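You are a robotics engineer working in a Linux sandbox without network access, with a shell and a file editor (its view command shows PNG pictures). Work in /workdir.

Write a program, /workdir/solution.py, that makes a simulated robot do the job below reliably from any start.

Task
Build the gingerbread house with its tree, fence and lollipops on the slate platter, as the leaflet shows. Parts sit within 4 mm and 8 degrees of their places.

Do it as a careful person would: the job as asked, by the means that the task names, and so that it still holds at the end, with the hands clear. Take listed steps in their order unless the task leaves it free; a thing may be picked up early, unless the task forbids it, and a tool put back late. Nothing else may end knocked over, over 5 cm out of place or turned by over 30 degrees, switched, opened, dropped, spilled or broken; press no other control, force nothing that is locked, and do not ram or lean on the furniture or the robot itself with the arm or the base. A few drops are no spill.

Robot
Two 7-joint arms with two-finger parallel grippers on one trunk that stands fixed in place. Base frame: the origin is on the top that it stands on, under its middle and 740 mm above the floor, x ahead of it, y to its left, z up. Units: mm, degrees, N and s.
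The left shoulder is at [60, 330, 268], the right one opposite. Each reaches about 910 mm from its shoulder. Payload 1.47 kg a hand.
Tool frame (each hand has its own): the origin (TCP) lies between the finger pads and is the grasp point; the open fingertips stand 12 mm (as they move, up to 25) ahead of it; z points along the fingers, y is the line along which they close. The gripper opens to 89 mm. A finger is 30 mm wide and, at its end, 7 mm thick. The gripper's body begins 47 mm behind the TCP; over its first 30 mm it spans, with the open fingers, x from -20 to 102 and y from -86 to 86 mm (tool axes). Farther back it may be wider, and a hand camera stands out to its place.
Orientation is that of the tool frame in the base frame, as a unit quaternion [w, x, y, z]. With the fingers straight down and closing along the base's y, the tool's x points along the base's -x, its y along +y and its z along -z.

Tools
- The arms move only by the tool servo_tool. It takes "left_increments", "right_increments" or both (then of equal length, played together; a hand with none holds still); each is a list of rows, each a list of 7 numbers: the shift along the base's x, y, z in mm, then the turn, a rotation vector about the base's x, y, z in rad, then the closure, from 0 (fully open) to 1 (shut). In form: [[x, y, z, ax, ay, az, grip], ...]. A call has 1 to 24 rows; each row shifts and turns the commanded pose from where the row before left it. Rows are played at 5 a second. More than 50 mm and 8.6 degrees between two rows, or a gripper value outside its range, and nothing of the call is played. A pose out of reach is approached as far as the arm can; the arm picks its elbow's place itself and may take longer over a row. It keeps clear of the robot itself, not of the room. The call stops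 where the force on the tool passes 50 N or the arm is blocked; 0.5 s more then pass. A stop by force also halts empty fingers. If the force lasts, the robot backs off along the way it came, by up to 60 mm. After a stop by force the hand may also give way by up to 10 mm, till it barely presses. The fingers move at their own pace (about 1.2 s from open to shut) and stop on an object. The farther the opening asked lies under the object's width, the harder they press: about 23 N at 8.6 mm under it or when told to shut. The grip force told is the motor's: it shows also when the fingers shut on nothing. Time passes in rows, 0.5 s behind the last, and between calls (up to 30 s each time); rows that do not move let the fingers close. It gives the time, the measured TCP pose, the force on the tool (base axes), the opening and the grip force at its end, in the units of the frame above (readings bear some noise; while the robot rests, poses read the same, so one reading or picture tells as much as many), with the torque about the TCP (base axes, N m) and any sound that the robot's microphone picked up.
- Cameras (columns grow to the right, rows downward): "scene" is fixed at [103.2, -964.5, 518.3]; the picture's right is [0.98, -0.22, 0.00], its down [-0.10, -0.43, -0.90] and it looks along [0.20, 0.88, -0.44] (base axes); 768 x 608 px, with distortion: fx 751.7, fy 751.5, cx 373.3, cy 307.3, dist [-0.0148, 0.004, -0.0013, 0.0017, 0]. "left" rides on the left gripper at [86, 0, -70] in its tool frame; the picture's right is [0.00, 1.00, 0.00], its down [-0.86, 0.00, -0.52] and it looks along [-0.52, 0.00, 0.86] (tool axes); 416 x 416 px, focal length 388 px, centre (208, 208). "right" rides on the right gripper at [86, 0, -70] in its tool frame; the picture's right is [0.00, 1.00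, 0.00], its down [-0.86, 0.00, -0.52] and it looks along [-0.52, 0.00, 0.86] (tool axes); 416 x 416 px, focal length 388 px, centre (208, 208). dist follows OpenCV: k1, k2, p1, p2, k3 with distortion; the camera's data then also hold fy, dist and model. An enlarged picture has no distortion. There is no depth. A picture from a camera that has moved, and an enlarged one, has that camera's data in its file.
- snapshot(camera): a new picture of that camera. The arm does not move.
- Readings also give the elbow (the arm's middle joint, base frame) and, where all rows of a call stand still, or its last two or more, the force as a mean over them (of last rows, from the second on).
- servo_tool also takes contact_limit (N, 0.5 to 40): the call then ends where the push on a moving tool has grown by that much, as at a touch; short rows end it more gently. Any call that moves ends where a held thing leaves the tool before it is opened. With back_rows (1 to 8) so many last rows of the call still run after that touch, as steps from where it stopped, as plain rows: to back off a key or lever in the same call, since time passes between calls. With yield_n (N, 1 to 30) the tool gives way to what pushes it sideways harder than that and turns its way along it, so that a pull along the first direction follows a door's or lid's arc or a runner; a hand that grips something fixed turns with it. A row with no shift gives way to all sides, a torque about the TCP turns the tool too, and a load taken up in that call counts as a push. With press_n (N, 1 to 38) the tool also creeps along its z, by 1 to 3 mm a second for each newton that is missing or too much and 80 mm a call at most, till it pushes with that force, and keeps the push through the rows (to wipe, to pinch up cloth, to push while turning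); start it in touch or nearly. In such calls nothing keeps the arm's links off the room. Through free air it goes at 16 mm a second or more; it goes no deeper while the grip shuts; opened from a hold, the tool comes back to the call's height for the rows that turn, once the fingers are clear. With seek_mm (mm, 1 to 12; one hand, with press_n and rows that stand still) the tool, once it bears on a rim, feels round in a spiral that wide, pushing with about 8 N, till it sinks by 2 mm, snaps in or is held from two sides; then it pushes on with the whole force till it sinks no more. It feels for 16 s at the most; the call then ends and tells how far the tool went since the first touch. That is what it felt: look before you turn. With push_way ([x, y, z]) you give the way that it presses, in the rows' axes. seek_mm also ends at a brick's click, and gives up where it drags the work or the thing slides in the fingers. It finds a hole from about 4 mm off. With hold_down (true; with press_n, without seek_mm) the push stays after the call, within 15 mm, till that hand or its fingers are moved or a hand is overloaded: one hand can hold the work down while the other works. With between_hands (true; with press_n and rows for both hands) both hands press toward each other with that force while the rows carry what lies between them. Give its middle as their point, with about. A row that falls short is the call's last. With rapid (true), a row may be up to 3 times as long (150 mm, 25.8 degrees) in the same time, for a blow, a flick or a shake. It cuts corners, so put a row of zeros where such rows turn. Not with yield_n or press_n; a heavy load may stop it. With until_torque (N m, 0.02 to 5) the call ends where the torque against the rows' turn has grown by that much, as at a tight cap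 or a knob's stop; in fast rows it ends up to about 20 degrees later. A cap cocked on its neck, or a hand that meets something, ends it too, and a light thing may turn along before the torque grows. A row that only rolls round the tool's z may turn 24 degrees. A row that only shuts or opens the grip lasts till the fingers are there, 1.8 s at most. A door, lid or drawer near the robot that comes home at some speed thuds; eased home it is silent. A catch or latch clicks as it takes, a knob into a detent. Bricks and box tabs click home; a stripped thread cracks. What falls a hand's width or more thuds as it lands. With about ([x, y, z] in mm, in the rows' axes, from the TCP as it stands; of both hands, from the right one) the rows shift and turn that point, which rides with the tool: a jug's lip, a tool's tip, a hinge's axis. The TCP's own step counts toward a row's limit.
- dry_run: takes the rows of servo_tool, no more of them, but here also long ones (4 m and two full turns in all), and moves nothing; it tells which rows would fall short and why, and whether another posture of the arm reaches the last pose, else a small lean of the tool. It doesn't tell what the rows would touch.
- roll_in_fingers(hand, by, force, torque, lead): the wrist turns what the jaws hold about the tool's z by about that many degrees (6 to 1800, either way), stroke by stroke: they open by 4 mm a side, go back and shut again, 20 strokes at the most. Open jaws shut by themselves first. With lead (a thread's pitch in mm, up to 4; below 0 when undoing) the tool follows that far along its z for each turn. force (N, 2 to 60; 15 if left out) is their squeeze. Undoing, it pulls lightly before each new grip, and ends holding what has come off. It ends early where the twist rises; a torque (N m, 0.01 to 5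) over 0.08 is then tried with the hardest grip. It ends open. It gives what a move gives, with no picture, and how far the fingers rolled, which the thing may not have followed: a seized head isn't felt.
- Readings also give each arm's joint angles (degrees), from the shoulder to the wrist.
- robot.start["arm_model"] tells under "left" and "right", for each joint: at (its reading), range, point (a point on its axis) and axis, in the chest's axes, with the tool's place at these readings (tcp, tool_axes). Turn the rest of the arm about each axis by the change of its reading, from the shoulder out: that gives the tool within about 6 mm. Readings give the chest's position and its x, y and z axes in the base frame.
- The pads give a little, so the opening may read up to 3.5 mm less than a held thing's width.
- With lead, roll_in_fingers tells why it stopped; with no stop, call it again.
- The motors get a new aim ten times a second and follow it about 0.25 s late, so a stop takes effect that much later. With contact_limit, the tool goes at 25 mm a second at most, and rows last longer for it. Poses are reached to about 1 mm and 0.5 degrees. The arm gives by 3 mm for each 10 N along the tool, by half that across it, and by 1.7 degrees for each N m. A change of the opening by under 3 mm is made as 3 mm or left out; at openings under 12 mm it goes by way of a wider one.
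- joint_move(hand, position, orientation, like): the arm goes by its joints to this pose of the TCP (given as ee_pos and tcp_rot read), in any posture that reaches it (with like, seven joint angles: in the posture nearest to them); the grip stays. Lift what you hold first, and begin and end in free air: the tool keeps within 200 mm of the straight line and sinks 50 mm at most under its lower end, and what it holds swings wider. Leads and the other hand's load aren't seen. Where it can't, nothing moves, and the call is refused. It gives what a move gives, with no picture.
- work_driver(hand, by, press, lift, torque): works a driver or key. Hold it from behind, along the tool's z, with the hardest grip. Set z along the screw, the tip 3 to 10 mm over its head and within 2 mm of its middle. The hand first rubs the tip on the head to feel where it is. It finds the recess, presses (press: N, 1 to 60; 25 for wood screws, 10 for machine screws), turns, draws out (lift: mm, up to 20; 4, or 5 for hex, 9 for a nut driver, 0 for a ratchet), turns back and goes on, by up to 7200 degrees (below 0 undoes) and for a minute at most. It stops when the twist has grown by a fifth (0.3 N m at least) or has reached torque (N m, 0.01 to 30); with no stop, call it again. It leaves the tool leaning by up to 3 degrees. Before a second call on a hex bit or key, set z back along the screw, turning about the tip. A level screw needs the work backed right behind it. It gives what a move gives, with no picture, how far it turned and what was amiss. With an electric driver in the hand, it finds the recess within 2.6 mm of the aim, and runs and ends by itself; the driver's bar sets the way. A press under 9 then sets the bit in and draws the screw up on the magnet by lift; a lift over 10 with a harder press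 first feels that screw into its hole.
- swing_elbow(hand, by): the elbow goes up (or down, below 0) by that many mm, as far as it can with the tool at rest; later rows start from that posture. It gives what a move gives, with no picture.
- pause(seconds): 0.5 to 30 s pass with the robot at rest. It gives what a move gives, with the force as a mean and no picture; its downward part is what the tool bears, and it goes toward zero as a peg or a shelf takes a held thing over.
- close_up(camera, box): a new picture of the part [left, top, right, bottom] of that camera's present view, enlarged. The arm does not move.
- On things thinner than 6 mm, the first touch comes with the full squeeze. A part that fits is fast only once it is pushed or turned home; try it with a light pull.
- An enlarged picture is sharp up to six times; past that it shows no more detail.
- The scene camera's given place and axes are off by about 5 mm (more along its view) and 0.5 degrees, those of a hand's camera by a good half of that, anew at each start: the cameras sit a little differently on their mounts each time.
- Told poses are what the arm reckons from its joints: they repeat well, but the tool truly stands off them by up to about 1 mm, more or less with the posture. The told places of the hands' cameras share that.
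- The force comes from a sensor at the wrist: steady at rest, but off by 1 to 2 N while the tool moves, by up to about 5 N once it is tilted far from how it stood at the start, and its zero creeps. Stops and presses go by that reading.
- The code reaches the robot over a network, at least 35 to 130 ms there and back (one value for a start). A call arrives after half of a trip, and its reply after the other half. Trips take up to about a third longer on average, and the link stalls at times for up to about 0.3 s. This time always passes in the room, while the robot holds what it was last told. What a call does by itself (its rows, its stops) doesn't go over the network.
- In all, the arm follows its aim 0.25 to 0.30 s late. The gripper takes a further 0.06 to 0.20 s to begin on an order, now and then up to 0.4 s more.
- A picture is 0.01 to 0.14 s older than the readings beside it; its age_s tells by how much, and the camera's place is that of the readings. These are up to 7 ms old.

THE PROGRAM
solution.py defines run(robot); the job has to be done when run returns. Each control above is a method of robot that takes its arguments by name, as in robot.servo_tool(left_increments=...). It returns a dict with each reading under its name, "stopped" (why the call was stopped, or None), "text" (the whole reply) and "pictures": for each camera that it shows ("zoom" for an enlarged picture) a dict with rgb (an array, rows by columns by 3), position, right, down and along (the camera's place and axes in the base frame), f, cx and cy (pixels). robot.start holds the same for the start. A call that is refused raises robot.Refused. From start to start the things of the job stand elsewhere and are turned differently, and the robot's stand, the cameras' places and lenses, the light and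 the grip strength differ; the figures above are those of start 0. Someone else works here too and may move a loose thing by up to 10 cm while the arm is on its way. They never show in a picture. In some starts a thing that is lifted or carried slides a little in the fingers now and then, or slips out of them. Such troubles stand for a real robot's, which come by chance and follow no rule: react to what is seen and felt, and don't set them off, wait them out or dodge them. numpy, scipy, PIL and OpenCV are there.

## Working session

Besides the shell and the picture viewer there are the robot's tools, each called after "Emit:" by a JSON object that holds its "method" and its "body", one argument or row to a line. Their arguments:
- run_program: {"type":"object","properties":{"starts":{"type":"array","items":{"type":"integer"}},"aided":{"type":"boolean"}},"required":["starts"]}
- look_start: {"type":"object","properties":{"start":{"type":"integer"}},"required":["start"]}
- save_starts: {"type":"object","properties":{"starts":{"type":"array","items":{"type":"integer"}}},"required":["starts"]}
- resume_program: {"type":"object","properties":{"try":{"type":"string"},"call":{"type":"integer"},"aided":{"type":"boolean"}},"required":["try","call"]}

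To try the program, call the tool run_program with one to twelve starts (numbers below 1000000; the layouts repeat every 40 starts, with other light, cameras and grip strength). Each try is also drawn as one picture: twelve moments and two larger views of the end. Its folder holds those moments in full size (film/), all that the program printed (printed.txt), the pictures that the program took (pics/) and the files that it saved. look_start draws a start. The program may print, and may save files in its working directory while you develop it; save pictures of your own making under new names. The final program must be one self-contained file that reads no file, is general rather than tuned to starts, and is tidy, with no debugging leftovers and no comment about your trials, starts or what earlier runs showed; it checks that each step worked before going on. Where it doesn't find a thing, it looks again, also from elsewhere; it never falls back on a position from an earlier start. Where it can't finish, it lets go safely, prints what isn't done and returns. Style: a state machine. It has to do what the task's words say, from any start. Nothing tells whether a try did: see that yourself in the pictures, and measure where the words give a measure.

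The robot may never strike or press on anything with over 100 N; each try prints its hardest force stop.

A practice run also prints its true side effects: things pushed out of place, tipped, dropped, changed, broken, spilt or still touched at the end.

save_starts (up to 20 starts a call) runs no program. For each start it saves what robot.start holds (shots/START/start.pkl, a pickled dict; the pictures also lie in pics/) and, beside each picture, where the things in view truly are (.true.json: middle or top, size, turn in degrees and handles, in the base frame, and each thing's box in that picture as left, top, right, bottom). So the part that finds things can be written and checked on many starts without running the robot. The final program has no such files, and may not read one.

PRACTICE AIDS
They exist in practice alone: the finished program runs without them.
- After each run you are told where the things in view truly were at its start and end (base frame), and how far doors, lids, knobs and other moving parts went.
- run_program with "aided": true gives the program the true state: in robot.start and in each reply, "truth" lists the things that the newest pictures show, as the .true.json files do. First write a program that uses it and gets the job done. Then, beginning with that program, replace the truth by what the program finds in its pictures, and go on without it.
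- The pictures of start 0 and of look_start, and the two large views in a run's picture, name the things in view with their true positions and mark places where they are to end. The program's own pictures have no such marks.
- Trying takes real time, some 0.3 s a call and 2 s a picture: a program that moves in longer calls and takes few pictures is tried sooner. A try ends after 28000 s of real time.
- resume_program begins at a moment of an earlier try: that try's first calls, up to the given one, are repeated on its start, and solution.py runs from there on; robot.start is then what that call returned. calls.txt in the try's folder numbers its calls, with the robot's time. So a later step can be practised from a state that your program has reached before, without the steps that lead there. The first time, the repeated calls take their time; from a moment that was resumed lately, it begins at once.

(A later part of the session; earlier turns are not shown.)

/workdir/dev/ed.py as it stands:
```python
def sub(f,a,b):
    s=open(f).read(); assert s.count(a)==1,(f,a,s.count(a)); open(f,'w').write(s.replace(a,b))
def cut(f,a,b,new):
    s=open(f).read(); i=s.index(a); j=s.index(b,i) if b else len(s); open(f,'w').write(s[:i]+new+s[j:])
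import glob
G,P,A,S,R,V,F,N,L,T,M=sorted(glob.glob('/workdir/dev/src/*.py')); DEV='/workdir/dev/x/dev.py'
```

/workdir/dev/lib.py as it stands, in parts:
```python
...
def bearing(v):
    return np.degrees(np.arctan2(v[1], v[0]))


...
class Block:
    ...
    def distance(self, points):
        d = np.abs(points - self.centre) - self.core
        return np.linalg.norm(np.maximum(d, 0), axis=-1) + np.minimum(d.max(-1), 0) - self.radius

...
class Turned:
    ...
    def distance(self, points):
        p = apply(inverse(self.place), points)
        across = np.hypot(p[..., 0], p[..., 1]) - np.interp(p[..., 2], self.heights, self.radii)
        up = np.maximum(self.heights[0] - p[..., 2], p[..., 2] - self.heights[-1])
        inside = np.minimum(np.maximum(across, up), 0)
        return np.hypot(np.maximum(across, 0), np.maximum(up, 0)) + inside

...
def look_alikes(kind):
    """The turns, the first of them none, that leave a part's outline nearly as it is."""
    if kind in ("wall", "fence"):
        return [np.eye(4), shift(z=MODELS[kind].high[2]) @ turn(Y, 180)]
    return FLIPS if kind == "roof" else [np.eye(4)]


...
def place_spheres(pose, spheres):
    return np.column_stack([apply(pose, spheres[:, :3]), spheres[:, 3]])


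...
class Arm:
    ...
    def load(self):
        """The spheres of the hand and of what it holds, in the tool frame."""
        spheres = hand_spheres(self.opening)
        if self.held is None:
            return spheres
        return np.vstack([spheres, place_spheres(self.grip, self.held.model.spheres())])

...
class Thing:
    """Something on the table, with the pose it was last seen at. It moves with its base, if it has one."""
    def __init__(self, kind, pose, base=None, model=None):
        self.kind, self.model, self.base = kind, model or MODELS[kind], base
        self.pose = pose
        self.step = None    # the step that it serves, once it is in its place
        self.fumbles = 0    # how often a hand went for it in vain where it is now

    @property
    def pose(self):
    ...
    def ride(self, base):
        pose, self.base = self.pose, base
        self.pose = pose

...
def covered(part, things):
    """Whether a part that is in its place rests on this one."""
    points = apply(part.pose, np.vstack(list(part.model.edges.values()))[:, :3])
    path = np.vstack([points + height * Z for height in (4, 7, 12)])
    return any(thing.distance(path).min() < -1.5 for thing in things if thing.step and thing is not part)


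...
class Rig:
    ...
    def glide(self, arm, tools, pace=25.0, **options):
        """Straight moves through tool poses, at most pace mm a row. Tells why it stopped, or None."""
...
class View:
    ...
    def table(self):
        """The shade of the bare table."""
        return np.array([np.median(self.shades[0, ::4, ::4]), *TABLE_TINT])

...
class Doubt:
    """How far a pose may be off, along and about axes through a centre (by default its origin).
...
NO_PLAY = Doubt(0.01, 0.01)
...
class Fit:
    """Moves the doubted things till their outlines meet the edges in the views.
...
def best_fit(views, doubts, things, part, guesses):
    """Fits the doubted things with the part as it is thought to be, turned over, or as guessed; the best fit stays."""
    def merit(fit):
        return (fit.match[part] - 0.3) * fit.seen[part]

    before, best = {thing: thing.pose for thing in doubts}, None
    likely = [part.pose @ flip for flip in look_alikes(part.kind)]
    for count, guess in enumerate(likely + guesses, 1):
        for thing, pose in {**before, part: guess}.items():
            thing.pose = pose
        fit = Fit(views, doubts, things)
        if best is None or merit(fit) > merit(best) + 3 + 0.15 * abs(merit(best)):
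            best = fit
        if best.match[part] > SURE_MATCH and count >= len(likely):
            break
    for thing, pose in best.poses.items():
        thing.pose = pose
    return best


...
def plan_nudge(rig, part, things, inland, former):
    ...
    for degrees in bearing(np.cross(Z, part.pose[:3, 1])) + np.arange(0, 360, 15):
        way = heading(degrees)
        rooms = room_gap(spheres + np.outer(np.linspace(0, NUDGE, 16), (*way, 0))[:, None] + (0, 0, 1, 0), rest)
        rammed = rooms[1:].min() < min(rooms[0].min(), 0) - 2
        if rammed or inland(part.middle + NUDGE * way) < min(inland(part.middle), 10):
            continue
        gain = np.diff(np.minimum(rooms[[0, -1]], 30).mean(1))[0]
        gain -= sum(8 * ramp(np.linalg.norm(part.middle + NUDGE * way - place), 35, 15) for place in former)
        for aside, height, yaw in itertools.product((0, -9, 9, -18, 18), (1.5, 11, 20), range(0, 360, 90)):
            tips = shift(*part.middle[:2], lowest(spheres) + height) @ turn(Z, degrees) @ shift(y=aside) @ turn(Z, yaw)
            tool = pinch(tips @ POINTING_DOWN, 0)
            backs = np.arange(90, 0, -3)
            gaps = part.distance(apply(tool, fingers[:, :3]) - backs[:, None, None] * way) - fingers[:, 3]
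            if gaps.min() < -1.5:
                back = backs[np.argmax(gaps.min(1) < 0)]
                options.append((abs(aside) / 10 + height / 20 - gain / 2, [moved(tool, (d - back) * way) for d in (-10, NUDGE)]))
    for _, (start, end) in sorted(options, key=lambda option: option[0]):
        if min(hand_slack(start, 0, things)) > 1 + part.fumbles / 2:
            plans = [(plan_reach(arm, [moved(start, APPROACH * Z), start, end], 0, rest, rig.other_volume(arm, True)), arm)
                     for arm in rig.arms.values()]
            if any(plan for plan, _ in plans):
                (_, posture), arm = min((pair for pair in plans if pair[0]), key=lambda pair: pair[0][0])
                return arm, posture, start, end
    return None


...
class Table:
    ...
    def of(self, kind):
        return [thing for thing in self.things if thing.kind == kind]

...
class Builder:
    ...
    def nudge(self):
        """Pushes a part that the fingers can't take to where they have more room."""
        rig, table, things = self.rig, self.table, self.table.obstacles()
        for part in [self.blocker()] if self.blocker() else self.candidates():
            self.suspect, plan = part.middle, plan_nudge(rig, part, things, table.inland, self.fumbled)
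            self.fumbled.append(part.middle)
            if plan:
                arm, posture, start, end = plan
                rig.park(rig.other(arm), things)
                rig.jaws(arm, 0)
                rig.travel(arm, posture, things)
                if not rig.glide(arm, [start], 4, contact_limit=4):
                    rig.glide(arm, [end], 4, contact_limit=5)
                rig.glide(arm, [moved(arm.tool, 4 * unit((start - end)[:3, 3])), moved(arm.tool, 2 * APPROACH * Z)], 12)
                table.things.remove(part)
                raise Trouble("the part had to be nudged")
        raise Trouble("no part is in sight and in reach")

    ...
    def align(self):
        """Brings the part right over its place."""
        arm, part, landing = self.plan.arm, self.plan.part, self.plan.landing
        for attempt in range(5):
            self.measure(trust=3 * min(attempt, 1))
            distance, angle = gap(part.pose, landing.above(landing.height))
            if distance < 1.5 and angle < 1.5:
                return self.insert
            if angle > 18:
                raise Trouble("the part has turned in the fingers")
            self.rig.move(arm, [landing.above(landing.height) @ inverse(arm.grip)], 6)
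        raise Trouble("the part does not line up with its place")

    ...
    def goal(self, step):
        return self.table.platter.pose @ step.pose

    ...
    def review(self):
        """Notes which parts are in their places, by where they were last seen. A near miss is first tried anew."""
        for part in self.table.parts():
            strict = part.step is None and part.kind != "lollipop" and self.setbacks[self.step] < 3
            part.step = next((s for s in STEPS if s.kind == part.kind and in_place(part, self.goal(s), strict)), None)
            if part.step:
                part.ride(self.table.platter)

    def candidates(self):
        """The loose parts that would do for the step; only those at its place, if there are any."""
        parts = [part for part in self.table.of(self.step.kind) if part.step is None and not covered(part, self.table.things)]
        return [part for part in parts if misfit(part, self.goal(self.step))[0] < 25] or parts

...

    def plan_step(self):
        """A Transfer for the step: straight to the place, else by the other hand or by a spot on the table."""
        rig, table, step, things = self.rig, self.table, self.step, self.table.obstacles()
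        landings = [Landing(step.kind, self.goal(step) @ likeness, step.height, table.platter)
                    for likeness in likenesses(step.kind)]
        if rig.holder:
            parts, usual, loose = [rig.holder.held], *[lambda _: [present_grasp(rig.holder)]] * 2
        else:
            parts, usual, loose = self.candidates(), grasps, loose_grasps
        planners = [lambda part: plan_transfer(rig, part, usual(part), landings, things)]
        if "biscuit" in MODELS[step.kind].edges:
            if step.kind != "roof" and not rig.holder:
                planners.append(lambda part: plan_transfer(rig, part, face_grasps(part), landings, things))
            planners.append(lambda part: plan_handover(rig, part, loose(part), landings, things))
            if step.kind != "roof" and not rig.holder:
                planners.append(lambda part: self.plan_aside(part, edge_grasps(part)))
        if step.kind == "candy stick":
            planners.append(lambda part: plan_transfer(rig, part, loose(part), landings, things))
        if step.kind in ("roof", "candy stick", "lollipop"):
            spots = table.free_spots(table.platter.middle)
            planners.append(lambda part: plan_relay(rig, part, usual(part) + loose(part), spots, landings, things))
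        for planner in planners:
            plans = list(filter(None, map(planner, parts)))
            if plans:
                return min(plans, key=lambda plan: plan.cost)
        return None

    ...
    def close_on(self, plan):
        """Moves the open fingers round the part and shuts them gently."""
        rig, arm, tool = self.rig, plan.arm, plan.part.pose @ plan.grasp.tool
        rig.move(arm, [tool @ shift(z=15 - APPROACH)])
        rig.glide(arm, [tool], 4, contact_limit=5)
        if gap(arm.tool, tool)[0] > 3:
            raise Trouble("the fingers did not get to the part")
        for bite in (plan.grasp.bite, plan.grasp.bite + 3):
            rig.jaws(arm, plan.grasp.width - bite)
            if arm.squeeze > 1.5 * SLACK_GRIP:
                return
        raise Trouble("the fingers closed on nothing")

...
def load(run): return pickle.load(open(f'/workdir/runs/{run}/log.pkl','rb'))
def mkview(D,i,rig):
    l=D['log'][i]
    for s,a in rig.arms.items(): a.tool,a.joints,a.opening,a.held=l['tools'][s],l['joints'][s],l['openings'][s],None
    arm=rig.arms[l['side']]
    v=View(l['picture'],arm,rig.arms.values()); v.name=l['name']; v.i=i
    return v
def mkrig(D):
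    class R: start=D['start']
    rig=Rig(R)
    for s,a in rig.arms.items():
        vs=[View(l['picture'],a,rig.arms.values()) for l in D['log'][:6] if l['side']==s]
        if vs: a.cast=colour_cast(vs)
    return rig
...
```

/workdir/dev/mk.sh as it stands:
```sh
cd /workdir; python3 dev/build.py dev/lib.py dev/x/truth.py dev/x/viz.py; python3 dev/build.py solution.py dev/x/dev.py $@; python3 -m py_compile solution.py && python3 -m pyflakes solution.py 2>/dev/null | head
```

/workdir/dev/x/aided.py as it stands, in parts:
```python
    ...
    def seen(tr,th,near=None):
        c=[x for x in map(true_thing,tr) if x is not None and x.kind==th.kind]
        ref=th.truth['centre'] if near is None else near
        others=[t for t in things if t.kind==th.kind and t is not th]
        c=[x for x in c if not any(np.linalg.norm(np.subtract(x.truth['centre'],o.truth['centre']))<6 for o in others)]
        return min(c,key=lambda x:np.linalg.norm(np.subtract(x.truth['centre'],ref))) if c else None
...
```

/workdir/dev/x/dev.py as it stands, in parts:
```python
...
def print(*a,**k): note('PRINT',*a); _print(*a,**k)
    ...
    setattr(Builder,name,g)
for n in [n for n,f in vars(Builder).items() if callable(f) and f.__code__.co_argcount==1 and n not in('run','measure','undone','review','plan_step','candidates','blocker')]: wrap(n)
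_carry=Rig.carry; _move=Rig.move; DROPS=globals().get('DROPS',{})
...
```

```bash
cd /workdir/dev; cp -r src src_bak8; cat > /tmp/e1.py <<'EOF'
from ed import *
sub(S,'''        self.fumbles = 0    # how often a hand went for it in vain where it is now
''','''        self.fumbles = 0    # how often a hand went for it in vain where it is now
        self.upset = base is None    # whether it may be the other way up than it is thought to be
''')
sub(F,'''    likely = [part.pose @ flip for flip in look_alikes(part.kind)]
''','''    likely = [part.pose @ flip for flip in look_alikes(part.kind)] if part.upset else [part.pose]
''')
sub(M,'''            if distance < 1.5 and angle < 1.5:
                return self.insert
''','''            if distance < 1.5 and angle < 1.5:
                part.upset = False
                return self.insert
''')
sub(M,'''            if part.step:
                part.ride(self.table.platter)
''','''            if part.step:
                part.upset = False
                part.ride(self.table.platter)
''')
cut(M,'    def candidates(self):','    def plan_step(self):','''    def in_the_way(self):
        """The loose parts that lie where the step's part has to pass; first those of other kinds."""
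        ghost, found = Thing(self.step.kind, self.goal(self.step)), []
        descent = np.arange(0, self.step.height, 4)[:, None, None] * Z
        for part in self.table.parts():
            spheres = place_spheres(part.pose, part.model.spheres())
            if part.step is None and (ghost.distance(spheres[:, :3] - descent) < spheres[:, 3] + 1).any():
                found.append(part)
        return sorted(found, key=lambda part: part.kind == ghost.kind)

    def candidates(self):
        """The loose parts that would do for the step; only the one that lies in the way, if there is one."""
        parts = [part for part in self.table.of(self.step.kind) if part.step is None and not covered(part, self.table.things)]
        return [part for part in self.in_the_way() if part in parts] or parts

    def blocker(self):
        """A part that has to be put aside before the step can be done, or None."""
        parts = self.in_the_way()
        usable = [part.kind for part in parts] == [self.step.kind] and not self.rig.holder
        return parts[0] if parts and not usable else None

''')
sub(M,'''                if not rig.glide(arm, [start], 4, contact_limit=4):
                    rig.glide(arm, [end], 4, contact_limit=5)''','''                if not rig.glide(arm, [start], 2, contact_limit=4):
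                    rig.glide(arm, [end], 3, contact_limit=5)''')
sub(M,'''        rig.glide(arm, [tool], 4, contact_limit=5)''','''        rig.glide(arm, [tool], 2.5, contact_limit=5)''')
sub(L,'''(1.5, 11, 20)''','''(2.8, 11, 20)''')
sub(L,'''> 1 + part.fumbles / 2:''','''> 1.6 + part.fumbles / 4:''')
EOF
python3 /tmp/e1.py; grep -n "^APPROACH\|^NUDGE" src/*; grep -n "Thing(" src/08_find*; grep -n "'candidates','blocker'" x/dev.py | head -1 | cut -c1-40; sed -i "s/'candidates','blocker')/'candidates','blocker','in_the_way')/" x/dev.py; ls ../runs/046_start21; grep -n "^63[0-3]" ../runs/046_start21/calls.txt | cut -c1-300
```

```text
src/09_plan.py:3:APPROACH = 70.0
src/09_plan.py:5:NUDGE = 45.0
src/10_stock.py:4:NUDGED = Doubt((1.5, 1.5, 0.2), (0.1, 0.1, 0.5))
35:        things = [Thing(self.members[0][0], pose)]
36:        things += [Thing(kind, pose @ place, things[0]) for kind, place in self.members[1:]]
246:        part = Thing(kind, pose)
84:for n in [n for n,f in vars(Builder).
calls.txt
film
film.png
log.pkl
notes.txt
pics
printed.txt
solution.py
630:630 1166.5 s joint_move
631:631 1169.5 s joint_move
632:632 1170.7 s joint_move
633:633 1175.1 s servo_toolTraceback (most recent call last):
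  File "/tmp/e1.py", line 1, in <module>
    from ed import *
ModuleNotFoundError: No module named 'ed'
```

```bash
cd /workdir/dev; cat vf.py t31.py; grep -n "lollipop" ../runs/046_start25/notes.txt | sed -n 1,60p | cut -c1-190
```

```text
from lib import *
# vf.py RUN SCALE COLS fit numbers...
D=load(sys.argv[1]); rig=mkrig(D); ims=[]
for n in map(int,sys.argv[4:]):
    F=D['fits'][n]; T=[Thing(k,p) for k,p in F['things']]
    for i,p in zip(F['views'],F['poses']):
        v=mkview(D,i,rig); v.pose=p
        ims.append(draw(v,T[:F["n"]],T,float(sys.argv[2]),'#%d %d %s'%(n,i,v.name)))
sheet(ims,int(sys.argv[3]))
from lib import *
import lib,time
def from_log(run,i):
    D=load(run)
    class R: start=D['start']
    B=Builder(R); l=D['log'][i]; T=B.table; T.things=[Thing(k,p) for k,p,s in l['things']]; T.unseen=[]; T.clutter=clutter_from(l['clutter'])
    for t,(k,p,s) in zip(T.things,l['things']):
        t.step=next((x for x in STEPS if x.name==s),None)
    for k,a in B.rig.arms.items(): a.floor=66; a.joints=l['joints'][k]; a.tool=l['tools'][k]; a.opening=l['openings'][k]; a.correction=l['corr'][k]; a.cast=l['cast'][k]; a.calibrated=True
    B.step=next((x for x in STEPS if l['name'].endswith(x.name)),None)
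    return B,D
if __name__=='__main__':
    np.set_printoptions(precision=2,suppress=True,linewidth=200)
    B,D=from_log('036_start2',82); T=B.table; rig=B.rig; things=T.obstacles()
    part=[t for t in T.of('roof') if not t.step][0]; print(part.pose)
    for i in (64,74,78,82,86): print(i,[(s,np.round(misfit(Thing(k,p),B.goal(next(x for x in STEPS if x.name=='left wall'))),1)) for k,p,s in D['log'][i]['things'] if k=='wall'])
    opts=loose_grasps(part); print(len(opts),len(edge_grasps(part)))
    for g in edge_grasps(part):
        tool=part.pose@g.tool
        print(round(g.cost,2),round(g.width),tool[:3,3],np.round(hand_slack(tool,g.opening,things),1),[bool(plan_pick(rig,a,part,g,things)) for a in rig.arms.values()])
1:   0    0 DROPS {'right wall': 0.41, 'left roof': 0.39, 'right roof': 0.25, 'candy stick': 0.29, 'forked tree': 0.39, 'pointed tree': 0.64, 'fence': 0.84, 'left lollipop': 0.48, 'right lol
14:  83  197    TRUTH off 11 orange lollipop [406.0, -366.0, 16.0] tilt 114
38: 141  300    TRUTH off 11 orange lollipop [406.0, -366.0, 16.0] tilt 114
60: 213  452    TRUTH off 11 orange lollipop [406.0, -366.0, 16.0] tilt 114
107: 366  730    fallen#54 lollipop None cpu 7
109: 388  785    TRUTH off 11 orange lollipop [406.0, -366.0, 16.0] tilt 114
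136: 466  961    TRUTH off 12 orange lollipop [406.0, -366.0, 16.0] tilt 114
158: 548 1114    TRUTH off 12 orange lollipop [406.0, -366.0, 16.0] tilt 114
172: 610 1233    TRUTH off 12 orange lollipop [406.0, -366.0, 16.0] tilt 114
194: 670 1327    TRUTH off 12 orange lollipop [406.0, -365.0, 16.0] tilt 113
215: 738 1442    TRUTH off 13 orange lollipop [406.0, -365.0, 16.0] tilt 113
237: 803 1554    TRUTH off 13 orange lollipop [406.0, -366.0, 15.0] tilt 112
249: 837 1611 == left lollipop right cost 5.2 width 19 
253: 851 1639 PRINT left lollipop: the part has left the fingers
258: 869 1674    fallen#127 lollipop (array([188.1, -55.8,   6.6]), array([1. , 0.2, 0. ]), array([ 0.2, -1. ,  0.2])) cpu 4
259: 869 1674    TRUTH off 13 orange lollipop [406.0, -366.0, 15.0] tilt 112
260: 869 1674    TRUTH off 81 orange lollipop [143.0, -123.0, 6.0] tilt 80
262: 869 1674 == left lollipop left cost 2.4 width 19 
272: 897 1735 PRINT left lollipop: the part or the platter is not seen as expected
277: 910 1758    TRUTH off 13 orange lollipop [406.0, -366.0, 15.0] tilt 112
278: 910 1758    TRUTH off 148 orange lollipop [190.0, -56.0, 6.0] tilt 80
279: 910 1758    TRUTH off 31 orange lollipop [245.0, 46.0, 69.0] tilt 6
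296: 946 1815 PRINT left lollipop: the part or the platter is not seen as expected
300: 965 1849    TRUTH off 13 orange lollipop [406.0, -366.0, 15.0] tilt 112
301: 965 1849    TRUTH off 40 orange lollipop [247.0, 45.0, 55.0] tilt 7
309: 981 1876 PRINT left lollipop: the part or the platter is not seen as expected
313: 999 1910    TRUTH off 13 orange lollipop [406.0, -366.0, 15.0] tilt 112
314: 999 1910    TRUTH off 21 orange lollipop [245.0, 48.0, 70.0] tilt 8
322:1015 1942 PRINT left lollipop: the part or the platter is not seen as expected
328:1033 1974    TRUTH off 13 orange lollipop [406.0, -366.0, 15.0] tilt 112
329:1033 1974    TRUTH off 21 orange lollipop [244.0, 47.0, 69.0] tilt 7
336:1051 2004 PRINT left lollipop: the part or the platter is not seen as expected
340:1067 2032    TRUTH off 13 orange lollipop [406.0, -366.0, 15.0] tilt 112
341:1067 2032    TRUTH off 22 orange lollipop [244.0, 48.0, 69.0] tilt 7
354:1104 2114    fallen#172 lollipop (array([184.5, -86.1,   6.6]), array([-0.2, -1. , -0. ]), array([-1. ,  0.2,  0.2])) cpu 4
356:1104 2114    TRUTH off 13 orange lollipop [406.0, -366.0, 15.0] tilt 112
357:1104 2114    TRUTH off 168 orange lollipop [244.0, 48.0, 89.0] tilt 7
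368:1138 2168 == left lollipop right cost 3.4 width 19 
386:1191 2249 == right lollipop right cost 3.8 width 19 RELAY
390:1205 2291 PRINT right lollipop: the part has left the fingers
394:1222 2316    fallen#189 lollipop (array([ 366.4, -326.5,   17.7]), array([ 0.2,  1. , -0. ]), array([ 1. , -0.2, -0.1])) cpu 5
397:1222 2316    TRUTH off 56 orange lollipop [406.0, -366.0, 15.0] tilt 112
399:1222 2316 == right lollipop right cost 4.6 width 19 RELAY
403:1237 2366 == right lollipop right cost 1.8 width 19 
407:1247 2383 PRINT right lollipop: the part has left the fingers
412:1266 2420    fallen#196 lollipop (array([ 78.2, -61.2,   6.6]), array([ 0.2,  1. , -0. ]), array([ 1. , -0.2,  0.2])) cpu 4
414:1266 2420    TRUTH off 391 orange lollipop [367.0, -327.0, 20.0] tilt 94
415:1266 2420    TRUTH off 225 orange lollipop [239.0, -219.0, 6.0] tilt 80
427:1299 2490 == right lollipop right cost 5.6 width 19 
435:1323 2537 PRINT right lollipop: the part or the platter is not seen as expected
441:1337 2562    TRUTH off 18 orange lollipop [246.0, -34.0, 70.0] tilt 0
449:1353 2594 PRINT right lollipop: the part or the platter is not seen as expected
453:1367 2618    TRUTH off 18 orange lollipop [247.0, -36.0, 72.0] tilt 0
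455:1370 2627 PRINT left lollipop: the part has left the fingers
459:1391 2661    fallen#222 lollipop (array([273.8,  14.3,  32.4]), array([ 0.6, -0.8,  0. ]), array([-0.5, -0.3, -0.8])) cpu 12
460:1391 2661    TRUTH off 82 orange lollipop [247.0, -36.0, 91.0] tilt 0
462:1391 2661 == left lollipop right cost 1.9 width 19 
475:1424 2725 PRINT left lollipop: the part has left the fingers
479:1443 2760    fallen#231 lollipop (array([246.9,  23.4,  54.6]), array([-1. ,  0.1,  0. ]), array([ 0.1,  1. , -0.1])) cpu 5
480:1443 2760    TRUTH off 21 orange lollipop [244.0, 44.0, 51.0] tilt 7
```

```bash
cd /workdir/dev; PYTHONPATH=. python3 /tmp/e1.py && sh mk.sh && echo built; sed -n 262,298p ../runs/046_start25/notes.txt | cut -c1-200; cat ../runs/046_start21/printed.txt | tail -5 | cut -c1-300; grep -n STOPPED ../runs/046_start21/notes.txt; sed -n 25,45p src/08_find.py
```

```text
built
 869 1674 == left lollipop left cost 2.4 width 19 
 877 1694    fit#128 [186] lollipo m0.74/82 [-2.1 -2.4 -0.1] [-0.1 -0.   1.3] 
 880 1700 pick open 18.4 squeeze 2.1 cpu 0
 885 1715    low carry n 36 fall mean 37 max 64 astray 1
 891 1724    fit#129 [187, 188] P m0.72/308 [ 1.3 -2.8] | lollipo m0.79/69 [0.2 2.9 0.5] [-0.  0.  0.] 
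 891 1724    stem margin 1.7 turned 11.4
 894 1730    fit#130 [187, 188, 189] P m0.73/379 [ 1.3 -2. ] | lollipo m0.69/115 [0.7 2.2 0.5] [-0.  0.  0.] 
 894 1730    stem margin 0.6 turned 11.1
 897 1735    fit#131 [187, 188, 189, 190] P m0.74/466 [ 1.2 -2. ] | lollipo m0.66/116 [0.5 2.1 0.5] [-0.  0.  0.] 
 897 1735    stem margin 2.6 turned 9.4
 897 1735 PRINT left lollipop: the part or the platter is not seen as expected
 910 1758    fit#132 [191, 192, 193] P m0.78/951 [-0.1 -0. ] 
 910 1758    fit#133 [191, 192, 193] wall ra m0.93/346 [ 2.1  1.  -0.1] [-0.   0.   0.2] 
 910 1758    fit#134 [191, 192, 193] garden  m0.69/42 [-0.   0.8 -0. ] [-0.   0.   0.1] 
 910 1758    TRUTH off 4 pointed tree biscuit [347.0, -119.0, 49.0] tilt 0
 910 1758    TRUTH off 13 orange lollipop [406.0, -366.0, 15.0] tilt 112
 910 1758    TRUTH off 148 orange lollipop [190.0, -56.0, 6.0] tilt 80
 910 1758    TRUTH off 31 orange lollipop [245.0, 46.0, 69.0] tilt 6
 913 1765    low carry n 7 fall mean 52 max 65 astray 1
 919 1774    fit#135 [194, 195] P m0.73/341 [ 1.3 -3.3] | lollipo m0.56/79 [1.  2.4 0.1] [-0. -0. -0.] 
 919 1774    stem margin 5.3 turned 6.8
 923 1782    fit#136 [194, 195, 196] P m0.74/422 [ 1.3 -3.2] | lollipo m0.44/103 [1.1 2.2 0.1] [-0. -0. -0.] 
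 926 1787    fit#137 [194, 195, 196, 197] P m0.75/505 [ 1.3 -2.5] | lollipo m0.59/138 [0.4 1.8 0.5] [-0.  0.  0.] 
 926 1787    stem margin 7.4 turned 3.5
 931 1793    fit#138 [198, 199] P m0.77/217 [ 1.  -0.9] | lollipo m0.88/73 [0.4 1.6 0.1] [-0.  0.  0.] 
 931 1793    stem margin 0.4 turned 31.4
 934 1798    fit#139 [198, 199, 200] P m0.75/420 [ 0.4 -0.3] | lollipo m0.76/116 [0.2 0.9 0.1] [-0.  0.  0.] 
 934 1798    stem margin 7.9 turned 3.7
 939 1802    fit#140 [201, 202] P m0.74/326 [ 0.1 -1.2] | lollipo m0.63/80 [-0.9  1.   0.4] [-0. -0. -0.] 
 939 1802    stem margin 5.1 turned 25.8
 943 1810    fit#141 [201, 202, 203] P m0.73/422 [-0.1 -1. ] | lollipo m0.48/104 [-0.9  0.7  0.4] [-0. -0. -0.] 
 946 1815    fit#142 [201, 202, 203, 204] P m0.75/507 [-0.  -0.2] | lollipo m0.53/142 [-0.3  0.2  0.1] [-0. -0. -0.] 
 946 1815    stem margin 2.7 turned 0.5
 946 1815 align  cpu 14
 946 1815 PRINT left lollipop: the part or the platter is not seen as expected
 965 1849    fit#143 [205, 206, 207, 208] P m0.74/1423 [-1.3  2.3] 
 965 1849    fit#144 [205, 206, 207, 208] wall ra m0.86/506 [ 0.4  0.2 -0.1] [0. 0. 0.] 
fence: the part had to be nudged
fence: the part had to be nudged
left lollipop: the part has left the fingers
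right lollipop: the part has left the fingers
The house is built.
217: 725 1388 STOPPED servo_tool stopped in row 1 (right hand): the held thing left the tool; the commanded pose is now the measured one
        self.probes = {shade: np.array(pairs)[np.linspace(0, len(pairs) - 1, 60).astype(int)]
                       for shade, pairs in probes.items() if shade != "icing"}
        radius = max(np.linalg.norm(pairs[..., :2], axis=-1).max() for pairs in self.probes.values())
        self.headings = np.linspace(0, circle, int(np.radians(circle) * radius / (1.6 * width)), endpoint=False)

    def pose(self, spot, degrees):
        return shift(*spot) @ turn(Z, degrees) @ shift(*-self.mark[:2]) @ self.members[0][1]

    def settle(self, views, pose, known):
        """The match and the members, fitted from a first guess at the thing's pose."""
        things = [Thing(self.members[0][0], pose)]
        things += [Thing(kind, pose @ place, things[0]) for kind, place in self.members[1:]]
        views = [view for view in views if view.frames(view.project(pose[:3, 3]), -120)]
        play = ARM_PLAY if all(view.arm.calibrated for view in views) else MOUNT_PLAY
        match = Fit(views, {things[0]: self.doubt}, known + things, 1.7 * self.width, play).match[things[0]]
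        if len(things) > 1:
            fit = Fit(views, dict.fromkeys(things[1:], Doubt((1, 1, 0.2), 0.3)), known + things, 2.0, play)
            match = (match + np.mean(list(fit.match.values()))) / 2
        return match, things
```

```bash
cd /workdir/dev; cat > t60.py <<'EOF'
from lib import *
import lib
from t31 import from_log
np.set_printoptions(precision=2,suppress=True,linewidth=200)
run=sys.argv[1]; D=load(run); rig=mkrig(D)
l=D['log'][-1]
for s,c in l['corr'].items(): print(s,c[:3,3],np.degrees(Rotation.from_matrix(c[:3,:3]).as_rotvec()))
P0=[p for k,p,s in D['log'][14]['things'] if k=='platter'][0]
print(P0[:3,3],bearing(P0[:3,0]),[ (t['name'],t.get('centre'),t.get('top'),t.get('turn')) for t in D['log'][1]['truth'] or [] if 'platter' in t['name']])
for i,l in enumerate(D['log']):
    if l['side']!=sys.argv[2] or i<6: continue
    v=mkview(D,i,rig); T=[Thing(k,p) for k,p,s in l['things']]
    P=[t for t in T if t.kind=='platter'][0]; P.pose=P0
    f=Fit([v],{P:Doubt((4,4,0.2),(0.1,0.1,0.05))},T,6.0,NO_PLAY)
    if f.seen[P]>80: print(i,l['name'],'m%.2f/%d'%(f.match[P],f.seen[P]),(P.pose-P0)[:2,3],np.round(l['joints'][l['side']]),np.round(l['tools'][l['side']][:3,3]))
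EOF
python3 t60.py 046_start25 left | cut -c1-170
```

```text
left [2.3  0.37 2.66] [ 0.08 -0.54  0.12]
right [-1.76  0.73  1.05] [-0.08 -0.17  0.46]
[307.87 -38.95  -0.02] 0.1454788414122933 [('slate platter', [310.0, -41.0, 12.0], None, None)]
6 survey  m0.32/758 [-5.15  0.11] [  5. -10.  48. 129.   6.  65. 159.] [292.   7. 196.]
7 survey  m0.82/754 [-2.21 -0.85] [ 18.  -1.  41. 124.   7.  53. -56.] [292. -78. 196.]
10 survey  m0.29/375 [-0.44  0.38] [ 28. -37.  -4. 144.  -6.  80. 152.] [305. 243. 252.]
11 survey  m0.90/183 [-0.96  1.02] [  32.  -36.   -2.  144.    6.   75. -117.] [292. 168. 252.]
15 search right wall m0.94/572 [3.26 3.91] [  41.  -14.   -2.  115.   19.  104. -140.] [240.  75. 336.]
20 align right wall m0.62/309 [1.89 3.5 ] [  39.    7.   14.  131.   -3.   43. -124.] [327. -32. 104.]
22 align right wall m0.60/245 [2.43 1.78] [  39.    9.   14.  131.   -4.   40. -124.] [329. -32.  87.]
24 insert right wall m0.54/215 [2.2 1.5] [  40.   11.   14.  132.   -4.   38. -123.] [329. -33.  74.]
26 check right wall m0.69/367 [1.94 3.37] [  38.    3.   15.  128.   -1.   49. -125.] [328. -33. 144.]
28 search left wall m0.77/342 [3.1  4.05] [  36.  -22.    1.  121.   19.  105. -142.] [216. 108. 336.]
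29 search left wall m0.35/271 [7.28 3.23] [ 30. -30.   1. 142.   8.  74.  48.] [300. 152. 242.]
30 search left wall m0.86/315 [-1.21 -0.  ] [ 80. -22.   5. 135.  -4.  74. -39.] [105.   2. 242.]
31 search left wall m0.75/480 [4.55 3.55] [151. -56. -19. 159. -31.  90. -44.] [ 11. 138. 211.]
33 search left wall m0.88/310 [3.29 3.74] [  32.  -20.    2.  119.   18.  106. -145.] [235. 116. 336.]
34 search left wall m0.96/243 [-1.71 -4.45] [ 46. -12.  19. 125.   2.  74. -16.] [221. -11. 242.]
35 search left wall m0.81/417 [1.83 3.8 ] [143. -45. -22. 153. -30.  86. -40.] [ 28. 101. 211.]
36 search left wall m0.77/392 [-0.    2.19] [137. -45. -36. 144. -30.  84. -33.] [ 86.  51. 242.]
37 search left wall m0.93/312 [3.32 4.3 ] [  48.  -28.  -11.  118.   16.  113. -137.] [199. 142. 386.]
38 search left wall m0.95/538 [2.48 4.35] [  38.    8.  -16.   81.   13.  116. -155.] [406. 122. 387.]
43 search left wall m0.89/573 [2.47 4.89] [  50.    6.  -11.   94.   21.  105. -140.] [312.   5. 336.]
49 hand_over left wall m0.57/491 [0.12 5.49] [ 10. -27.  -4. 169.  52.  64. 161.] [243. 152. 126.]
50 align left wall m0.77/168 [2.17 1.89] [  35.   12.    3.  124.   11.   56. -149.] [380.  42.  98.]
52 align left wall m0.78/186 [2.2 1.9] [  35.   14.    3.  123.   11.   56. -149.] [380.  39.  84.]
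54 insert left wall m0.79/177 [2.5  1.87] [  34.   16.    3.  123.   11.   55. -150.] [380.  40.  72.]
56 check left wall m0.91/207 [1.84 2.19] [  33.   12.    3.  116.    9.   66. -149.] [400.  40. 139.]
60 align back gable m0.87/135 [-0.64  2.86] [ 87. -23.   6. 150. -42.  63. -65.] [175.   7. 202.]
62 align back gable m0.84/156 [-0.43  2.84] [ 87. -23.   6. 150. -42.  63. -65.] [175.   7. 202.]
64 insert back gable m0.66/134 [-0.24  2.78] [ 87. -23.   6. 150. -42.  63. -65.] [175.   7. 202.]
66 check back gable m0.67/135 [-0.22  2.74] [ 87. -23.   6. 150. -42.  63. -65.] [175.   7. 202.]
69 align door gable m0.34/191 [4.36 0.02] [26. 30.  9. 76. 11. 99. 33.] [460.   6. 233.]
71 align door gable m0.75/184 [ 4.34 -8.74] [26. 30.  9. 76. 11. 99. 33.] [460.   6. 233.]
73 insert door gable m0.25/107 [4.45 0.02] [26. 30.  9. 76. 11. 99. 33.] [460.   6. 233.]
75 check door gable m0.22/104 [4.56 0.02] [26. 30.  9. 76. 11. 99. 33.] [460.   6. 233.]
77 search left roof m0.77/322 [3.18 3.77] [  34.  -21.  -12.  120.    8.  110. -155.] [272. 205. 336.]
78 search left roof m0.14/264 [-3.67 -7.67] [ 10. -34.  -5. 144.   4.  76.  44.] [334. 288. 242.]
81 search left roof m0.78/436 [3.03 4.49] [  33.  -17.    1.  110.   19.  114. -142.] [238. 110. 386.]
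82 search left roof m0.77/771 [2.06 4.62] [  24.   19.    2.   65.   12.  119. -150.] [443.  90. 387.]
94 insert left roof m0.29/81 [-0.36  1.43] [50. 21. -6. 82.  3. 91.  4.] [423. -44. 267.]
95 insert left roof m0.56/255 [ 8.35 -6.14] [ 33.   7. -21. 110.  25.  83.  44.] [455. 146. 228.]
97 check left roof m0.56/246 [ 8.19 -6.32] [ 33.   7. -21. 110.  25.  83.  44.] [455. 145. 228.]
103 approach right roof m0.45/130 [2.88 3.53] [  75.   28.   -4.  100.   -3.   51. -107.] [ 254. -220.  105.]
104 align right roof m0.32/173 [4.58 0.02] [ 62.  31.   1.  92. -15.  89.  68.] [328. -54. 131.]
106 align right roof m0.22/159 [5.6 0.1] [ 63.  32.  -0.  93. -16.  89.  71.] [331. -44. 119.]
108 align right roof m0.31/140 [5.27 0.05] [ 62.  31.  -0.  94. -15.  88.  72.] [331. -47. 120.]
110 insert right roof m0.39/138 [ 5.01 -0.14] [ 62.  30.  -0.  97. -15.  85.  73.] [330. -40. 107.]
112 check right roof m0.43/214 [5.72 0.02] [ 64.  34.   0.  81. -14.  97.  72.] [330. -80. 165.]
115 search candy stick m0.93/286 [3.53 4.71] [  53.  -13.   -4.  114.   22.   99. -131.] [200.  20. 335.]
119 approach candy stick m0.88/159 [-0.31 -2.86] [ 64.  -6.  10. 147.   2.  38. -18.] [160. -32. 101.]
120 search candy stick m0.84/327 [3.32 4.61] [  38.  -19.   -2.  119.   18.  105. -143.] [231. 107. 335.]
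121 search candy stick m0.47/148 [ 7.14 -7.39] [ 30. -27.   0. 140.   7.  74.  48.] [315. 152. 242.]
124 search candy stick m0.65/264 [3.5  4.24] [  34.  -27.   -0.  117.   18.  115. -142.] [199. 143. 386.]
125 search candy stick m0.79/443 [2.31 4.47] [  17.    7.    7.   81.   11.  115. -153.] [405. 122. 388.]
132 align candy stick m0.17/266 [-2.39 -0.86] [ 11. -29.  -1. 143.  31.  69.  79.] [358. 169. 260.]
134 align candy stick m0.05/234 [-2.13  4.09] [ 11. -29.  -1. 143.  31.  69.  79.] [358. 169. 260.]
136 insert candy stick m0.65/205 [10.28  0.03] [ 11. -29.  -1. 143.  31.  69.  79.] [358. 169. 260.]
138 check candy stick m0.56/217 [10.31  0.26] [ 11. -29.  -1. 143.  31.  69.  79.] [358. 169. 260.]
144 approach forked tree m0.44/283 [-5.07 -0.06] [ 58.  36.   2.  82.  -1.  62. -29.] [ 375. -212.  129.]
145 align forked tree m0.47/303 [-0.92 -3.53] [ 54.  20.   4. 113.  -2.  47. -32.] [ 345. -117.   99.]
147 align forked tree m0.60/207 [-0.93 -3.5 ] [ 55.  22.   3. 113.  -3.  45. -30.] [ 346. -119.   84.]
149 insert forked tree m0.53/175 [-0.71 -3.23] [ 54.  23.   4. 114.  -2.  43. -31.] [ 346. -117.   71.]
151 check forked tree m0.57/397 [-3.72 -3.78] [ 53.  17.   4. 111.  -2.  52. -31.] [ 346. -117.  141.]
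158 approach pointed tree m0.46/250 [-2.34 -2.41] [ 66.  29.   1.  91.  -0.  61. -20.] [ 300. -218.  153.]
159 align pointed tree m0.89/140 [1.81 2.92] [  40.   15.   19.  108.   -6.   58. -118.] [ 345. -118.  175.]
161 align pointed tree m0.82/144 [1.73 2.34] [  40.   17.   19.  108.   -7.   56. -118.] [ 346. -119.  159.]
163 insert pointed tree m0.75/129 [2.3  1.65] [  43.   22.   16.  111.   -8.   48. -117.] [ 347. -120.   95.]
165 check pointed tree m0.86/147 [1.62 2.69] [  42.   17.   17.  107.   -6.   58. -119.] [ 347. -120.  165.]
172 approach fence m0.49/285 [-1.99  0.41] [ 59.  30.   2.  92.   9.  73. -34.] [ 289. -152.  121.]
173 align fence m0.68/216 [-0.87 -0.71] [ 70.  28.  -0. 104.  -6.  63. -18.] [ 258. -134.   76.]
175 align fence m0.56/175 [-1.33 -0.31] [ 69.  29.  -0. 105.  -6.  60. -17.] [ 258. -135.   61.]
177 insert fence m0.52/153 [-1.34  0.25] [ 69.  30.   0. 105.  -6.  58. -18.] [ 259. -135.   49.]
179 check fence m0.61/306 [-1.32 -2.07] [ 68.  27.   1.  98.  -5.  69. -18.] [ 260. -151.  117.]
186 approach left lollipop m0.56/276 [-0.07 -4.36] [71. 32.  3. 95. -3. 83. -3.] [ 201. -110.   91.]
187 align left lollipop m0.74/122 [ 5.07 -6.25] [ 94.  12.  -9. 135. -40.  72. 150.] [231.  32.  95.]
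194 align left lollipop m0.13/147 [ 3.64 -4.06] [ 94.   3.  -6. 147. -54.  64. 147.] [228.  38.  96.]
198 align left lollipop m0.69/128 [ 3.82 -6.67] [ 94.   8.  -5. 145. -56.  65. 152.] [227.  37.  79.]
201 align left lollipop m0.69/114 [ 3.86 -6.85] [ 96.  10.  -5. 145. -58.  67. 157.] [227.  37.  78.]
209 align left lollipop m0.83/93 [ 4.95 -6.26] [ 92.  16.  -5. 132. -42.  78. 156.] [229.  32.  93.]
217 align left lollipop m0.82/95 [ 5.17 -6.42] [ 94.  16.  -6. 132. -42.  77. 156.] [228.  32.  92.]
225 align left lollipop m0.79/92 [ 5.16 -6.45] [ 93.  16.  -6. 132. -42.  78. 156.] [228.  33.  93.]
233 approach fence m0.64/337 [-1.14 -3.47] [ 70.  44.   4.  71. -12.  94. -13.] [ 256. -169.  118.]
238 approach fence m0.76/291 [-1.36 -3.05] [ 66.   8.  -1. 128.   4.  39. -28.] [ 258. -116.  121.]
239 align fence m0.62/251 [-0.86 -1.2 ] [ 66.  16.   0. 124.  -0.  40. -24.] [ 258. -114.   75.]
241 align fence m0.54/198 [-0.88 -0.61] [ 66.  19.   1. 123.  -0.  39. -24.] [ 258. -117.   60.]
243 insert fence m0.48/146 [-1.2  -3.42] [ 67.  20.  -1. 123.   2.  37. -26.] [ 259. -117.   47.]
245 check fence m0.73/292 [-1.54 -2.82] [ 66.  13.  -0. 120.   1.  48. -26.] [ 261. -118.  118.]
249 align left lollipop m0.14/125 [-0.06 -3.59] [  4. -24.   4. 148.  30.  71.  54.] [325. 191. 194.]
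251 align left lollipop m0.89/109 [ 9.78 -3.38] [  4. -24.   4. 148.  30.  71.  54.] [325. 191. 194.]
253 insert left lollipop m0.27/139 [ 2.37 -3.51] [  4. -24.   4. 148.  30.  71.  54.] [325. 191. 194.]
255 insert left lollipop m0.63/119 [ 9.56 -3.42] [  4. -24.   4. 148.  30.  71.  54.] [325. 191. 194.]
257 check left lollipop m0.78/164 [ 9.9  -3.05] [  4. -24.   4. 148.  30.  71.  54.] [325. 191. 194.]
259 check left lollipop m0.83/162 [ 9.96 -3.13] [  4. -24.   4. 148.  30.  71.  54.] [325. 191. 194.]
267 search right lollipop m0.91/393 [2.66 5.  ] [  27.    8.   22.   92.   21.  101. -131.] [277. -45. 336.]
268 search right lollipop m0.18/404 [-3.65 -1.66] [ 35. -35.   9. 147.  14.  64. 117.] [262.  82. 242.]
271 search pointed tree m0.82/436 [2.84 4.97] [  27.    8.   22.   92.   21.  102. -131.] [277. -46. 336.]
272 search pointed tree m0.75/452 [-2.21 -4.22] [59. 21. 12. 86. -6. 82. -8.] [ 263. -173.  242.]
273 search pointed tree m0.81/323 [6.52 3.76] [  60.  -23.    8.  133.    5.   73. -148.] [172.   2. 264.]
274 search pointed tree m0.87/471 [-0.58  2.62] [ 56.  -3.  28. 117.  -7.  69. -63.] [ 128. -110.  242.]
275 search pointed tree m0.92/390 [2.69 4.51] [  27.    8.   22.   92.   20.  102. -130.] [277. -46. 335.]
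282 align right lollipop m0.62/162 [-1.66 -4.8 ] [ 39.  43.  45.  79. -28.  99.   6.] [ 264. -132.  152.]
283 align right lollipop m0.06/139 [-3.29 -0.07] [ 22. -38.  -9. 168.  42.  55.  68.] [279. 153. 161.]
284 search right lollipop m0.89/319 [2.99 4.57] [  23.    7.   24.   93.   20.  102. -132.] [284. -35. 336.]
285 search right lollipop m0.20/380 [-1.61 -4.12] [ 21. -25.  16. 138.  17.  66.  89.] [312.  77. 243.]
286 search right lollipop m0.70/399 [-1.5 -6.1] [57. 21.  8. 86. -3. 82.  1.] [ 302. -152.  242.]
287 search right lollipop m0.21/351 [-4.79 -2.78] [ 38. -30.   3. 144.  11.  64. 106.] [291.  86. 242.]
290 align right lollipop m0.56/169 [-1.65 -4.66] [ 43.  42.  38.  78. -24.  98.   3.] [ 266. -134.  154.]
291 align right lollipop m0.07/151 [-3.42 -0.48] [ 14. -36.  -1. 166.  47.  58.  65.] [281. 150. 162.]
292 search right lollipop m0.76/348 [3.2  4.79] [  29.    7.   18.   92.   21.  102. -132.] [285. -36. 336.]
293 search right lollipop m0.75/381 [-1.12 -5.94] [57. 21.  6. 86. -2. 82.  3.] [ 313. -148.  242.]
294 search right lollipop m0.21/356 [-0.39 -3.41] [ 36. -27.   4. 141.  12.  64. 100.] [303.  81. 242.]
295 search right lollipop m0.73/383 [-2.   -5.44] [45. 22. 25. 86. -9. 83.  1.] [ 292. -158.  242.]
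296 search left lollipop m0.80/421 [2.85 4.68] [  52.   -4.  -13.  104.   19.  104. -140.] [283.  43. 336.]
302 align left lollipop m0.15/124 [-1.12 -3.93] [  4. -24.   4. 147.  30.  71.  54.] [330. 192. 194.]
304 align left lollipop m0.20/126 [ 0.27 -4.01] [  4. -24.   4. 147.  30.  71.  54.] [330. 192. 194.]
306 insert left lollipop m0.88/110 [ 9.77 -3.71] [  4. -24.   4. 147.  30.  71.  54.] [330. 192. 194.]
308 insert left lollipop m0.89/109 [ 9.57 -3.78] [  4. -24.   4. 147.  30.  71.  54.] [330. 192. 194.]
314 approach left lollipop m0.64/146 [ 0.99 -5.36] [70. 32.  2. 95.  5. 82. 10.] [ 186. -119.   91.]
315 align left lollipop m0.64/119 [ 5.49 -6.1 ] [ 96.  12. -12. 135. -40.  72. 150.] [230.  33.  94.]
323 align left lollipop m0.57/145 [ 3.56 -6.78] [ 96.   3.  -9. 147. -54.  64. 148.] [227.  36.  94.]
331 align left lollipop m0.69/122 [ 5.4  -6.03] [ 93.  12.  -8. 135. -40.  72. 151.] [231.  32.  94.]
344 approach fence m0.65/297 [-1.3  -3.36] [ 64.   8.   0. 128.   5.  40. -31.] [ 259. -108.  120.]
345 align fence m0.62/223 [-2.35 -1.39] [ 66.  16.   0. 124.  -0.  40. -24.] [ 258. -114.   75.]
347 align fence m0.56/178 [-2.2 -0.4] [ 66.  19.   0. 123.  -2.  39. -22.] [ 258. -116.   60.]
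349 insert fence m0.56/156 [-2.02 -3.  ] [ 66.  20.   0. 124.  -2.  37. -23.] [ 257. -116.   47.]
351 check fence m0.85/300 [-2.2  -3.22] [ 66.  12.   1. 121.  -2.  48. -23.] [ 257. -118.  117.]
355 align left lollipop m0.20/99 [ 3.15 -3.51] [  3. -24.   5. 148.  30.  71.  54.] [326. 190. 193.]
356 align left lollipop m0.84/83 [-1.9  -4.77] [ 36.  24.  35. 102. -17.  88.  -3.] [258. -53. 153.]
358 search left lollipop m0.85/364 [2.41 4.88] [  46.   -5.   -6.  105.   19.  104. -140.] [279.  44. 336.]
359 search left lollipop m0.21/341 [ 0.35 -4.92] [ 32. -31.  -2. 144.   8.  69.  82.] [316. 149. 243.]
360 search left lollipop m0.83/352 [-3.33 -3.1 ] [111. -21. -42. 127. -14.  67. -19.] [234. -39. 265.]
361 search left lollipop m0.82/358 [-3.32 -2.17] [ 53. -31.   2. 141.  13.  60. -51.] [236.  12. 277.]
362 approach fence m0.73/345 [-1.98 -3.86] [ 75.  34.  -1.  88. -12.  87. -12.] [ 248. -124.  119.]
369 align fence m0.81/210 [-1.95 -2.54] [ 71.  30.  -1. 100. -10.  78. -16.] [258. -85.  86.]
371 align fence m0.86/220 [-1.76 -1.96] [ 71.  33.  -1.  98. -10.  79. -15.] [256. -87.  70.]
373 insert fence m0.83/169 [-1.63 -2.  ] [ 70.  34.  -1.  98. -10.  77. -16.] [258. -87.  58.]
375 check fence m0.83/260 [-2.19 -3.52] [ 71.  36.   0.  85. -10.  89. -16.] [ 257. -123.  118.]
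378 search left lollipop m0.74/171 [2.7 4.1] [  30.  -21.    1.  120.   16.  108. -148.] [241. 139. 336.]
379 search left lollipop m0.90/99 [-1.96 -5.1 ] [ 51. -15.  12. 129.   0.  75. -18.] [226.  12. 242.]
380 search left lollipop m0.67/243 [1.63 3.62] [147. -52. -24. 156. -32.  91. -36.] [ 34. 125. 210.]
381 search left lollipop m0.75/188 [-0.34  1.93] [147. -58. -40. 146. -37.  94. -24.] [ 92.  75. 242.]
382 search left lollipop m0.83/288 [2.46 5.  ] [  69.  -14.  -34.  104.   11.  113. -141.] [284. 128. 385.]
383 search left lollipop m0.87/247 [1.1  4.49] [  21.   31.    1.   47.   11.  126. -153.] [491. 107. 387.]
```

```bash
cd /workdir/dev; sed -n 1,8p ../runs/046_start25/notes.txt | cut -c1-200; python3 vf.py 046_start25 1.0 4 0
```

```text
   0    0 DROPS {'right wall': 0.41, 'left roof': 0.39, 'right roof': 0.25, 'candy stick': 0.29, 'forked tree': 0.39, 'pointed tree': 0.64, 'fence': 0.84, 'left lollipop': 0.48, 'right lollipop': 0.07
  36   72    fit#0 [6, 7, 8, 9] P m0.86/5553 [ 1.  -3.6] 
  48  111 survey  cpu 42
  48  111 == right wall right cost 0.4 width 6 
  55  145    fit#1 [14] wall m0.67/204 [-0.8 -3.3 -0. ] [ 0.1  0.  -0.3] 
  58  151 pick open 5.6 squeeze 6.0 cpu 0
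  62  160    INJECTED DROP at [201.9  75.2  69.2] fall 41
  63  161 PRINT right wall: the part has left the fingers
```

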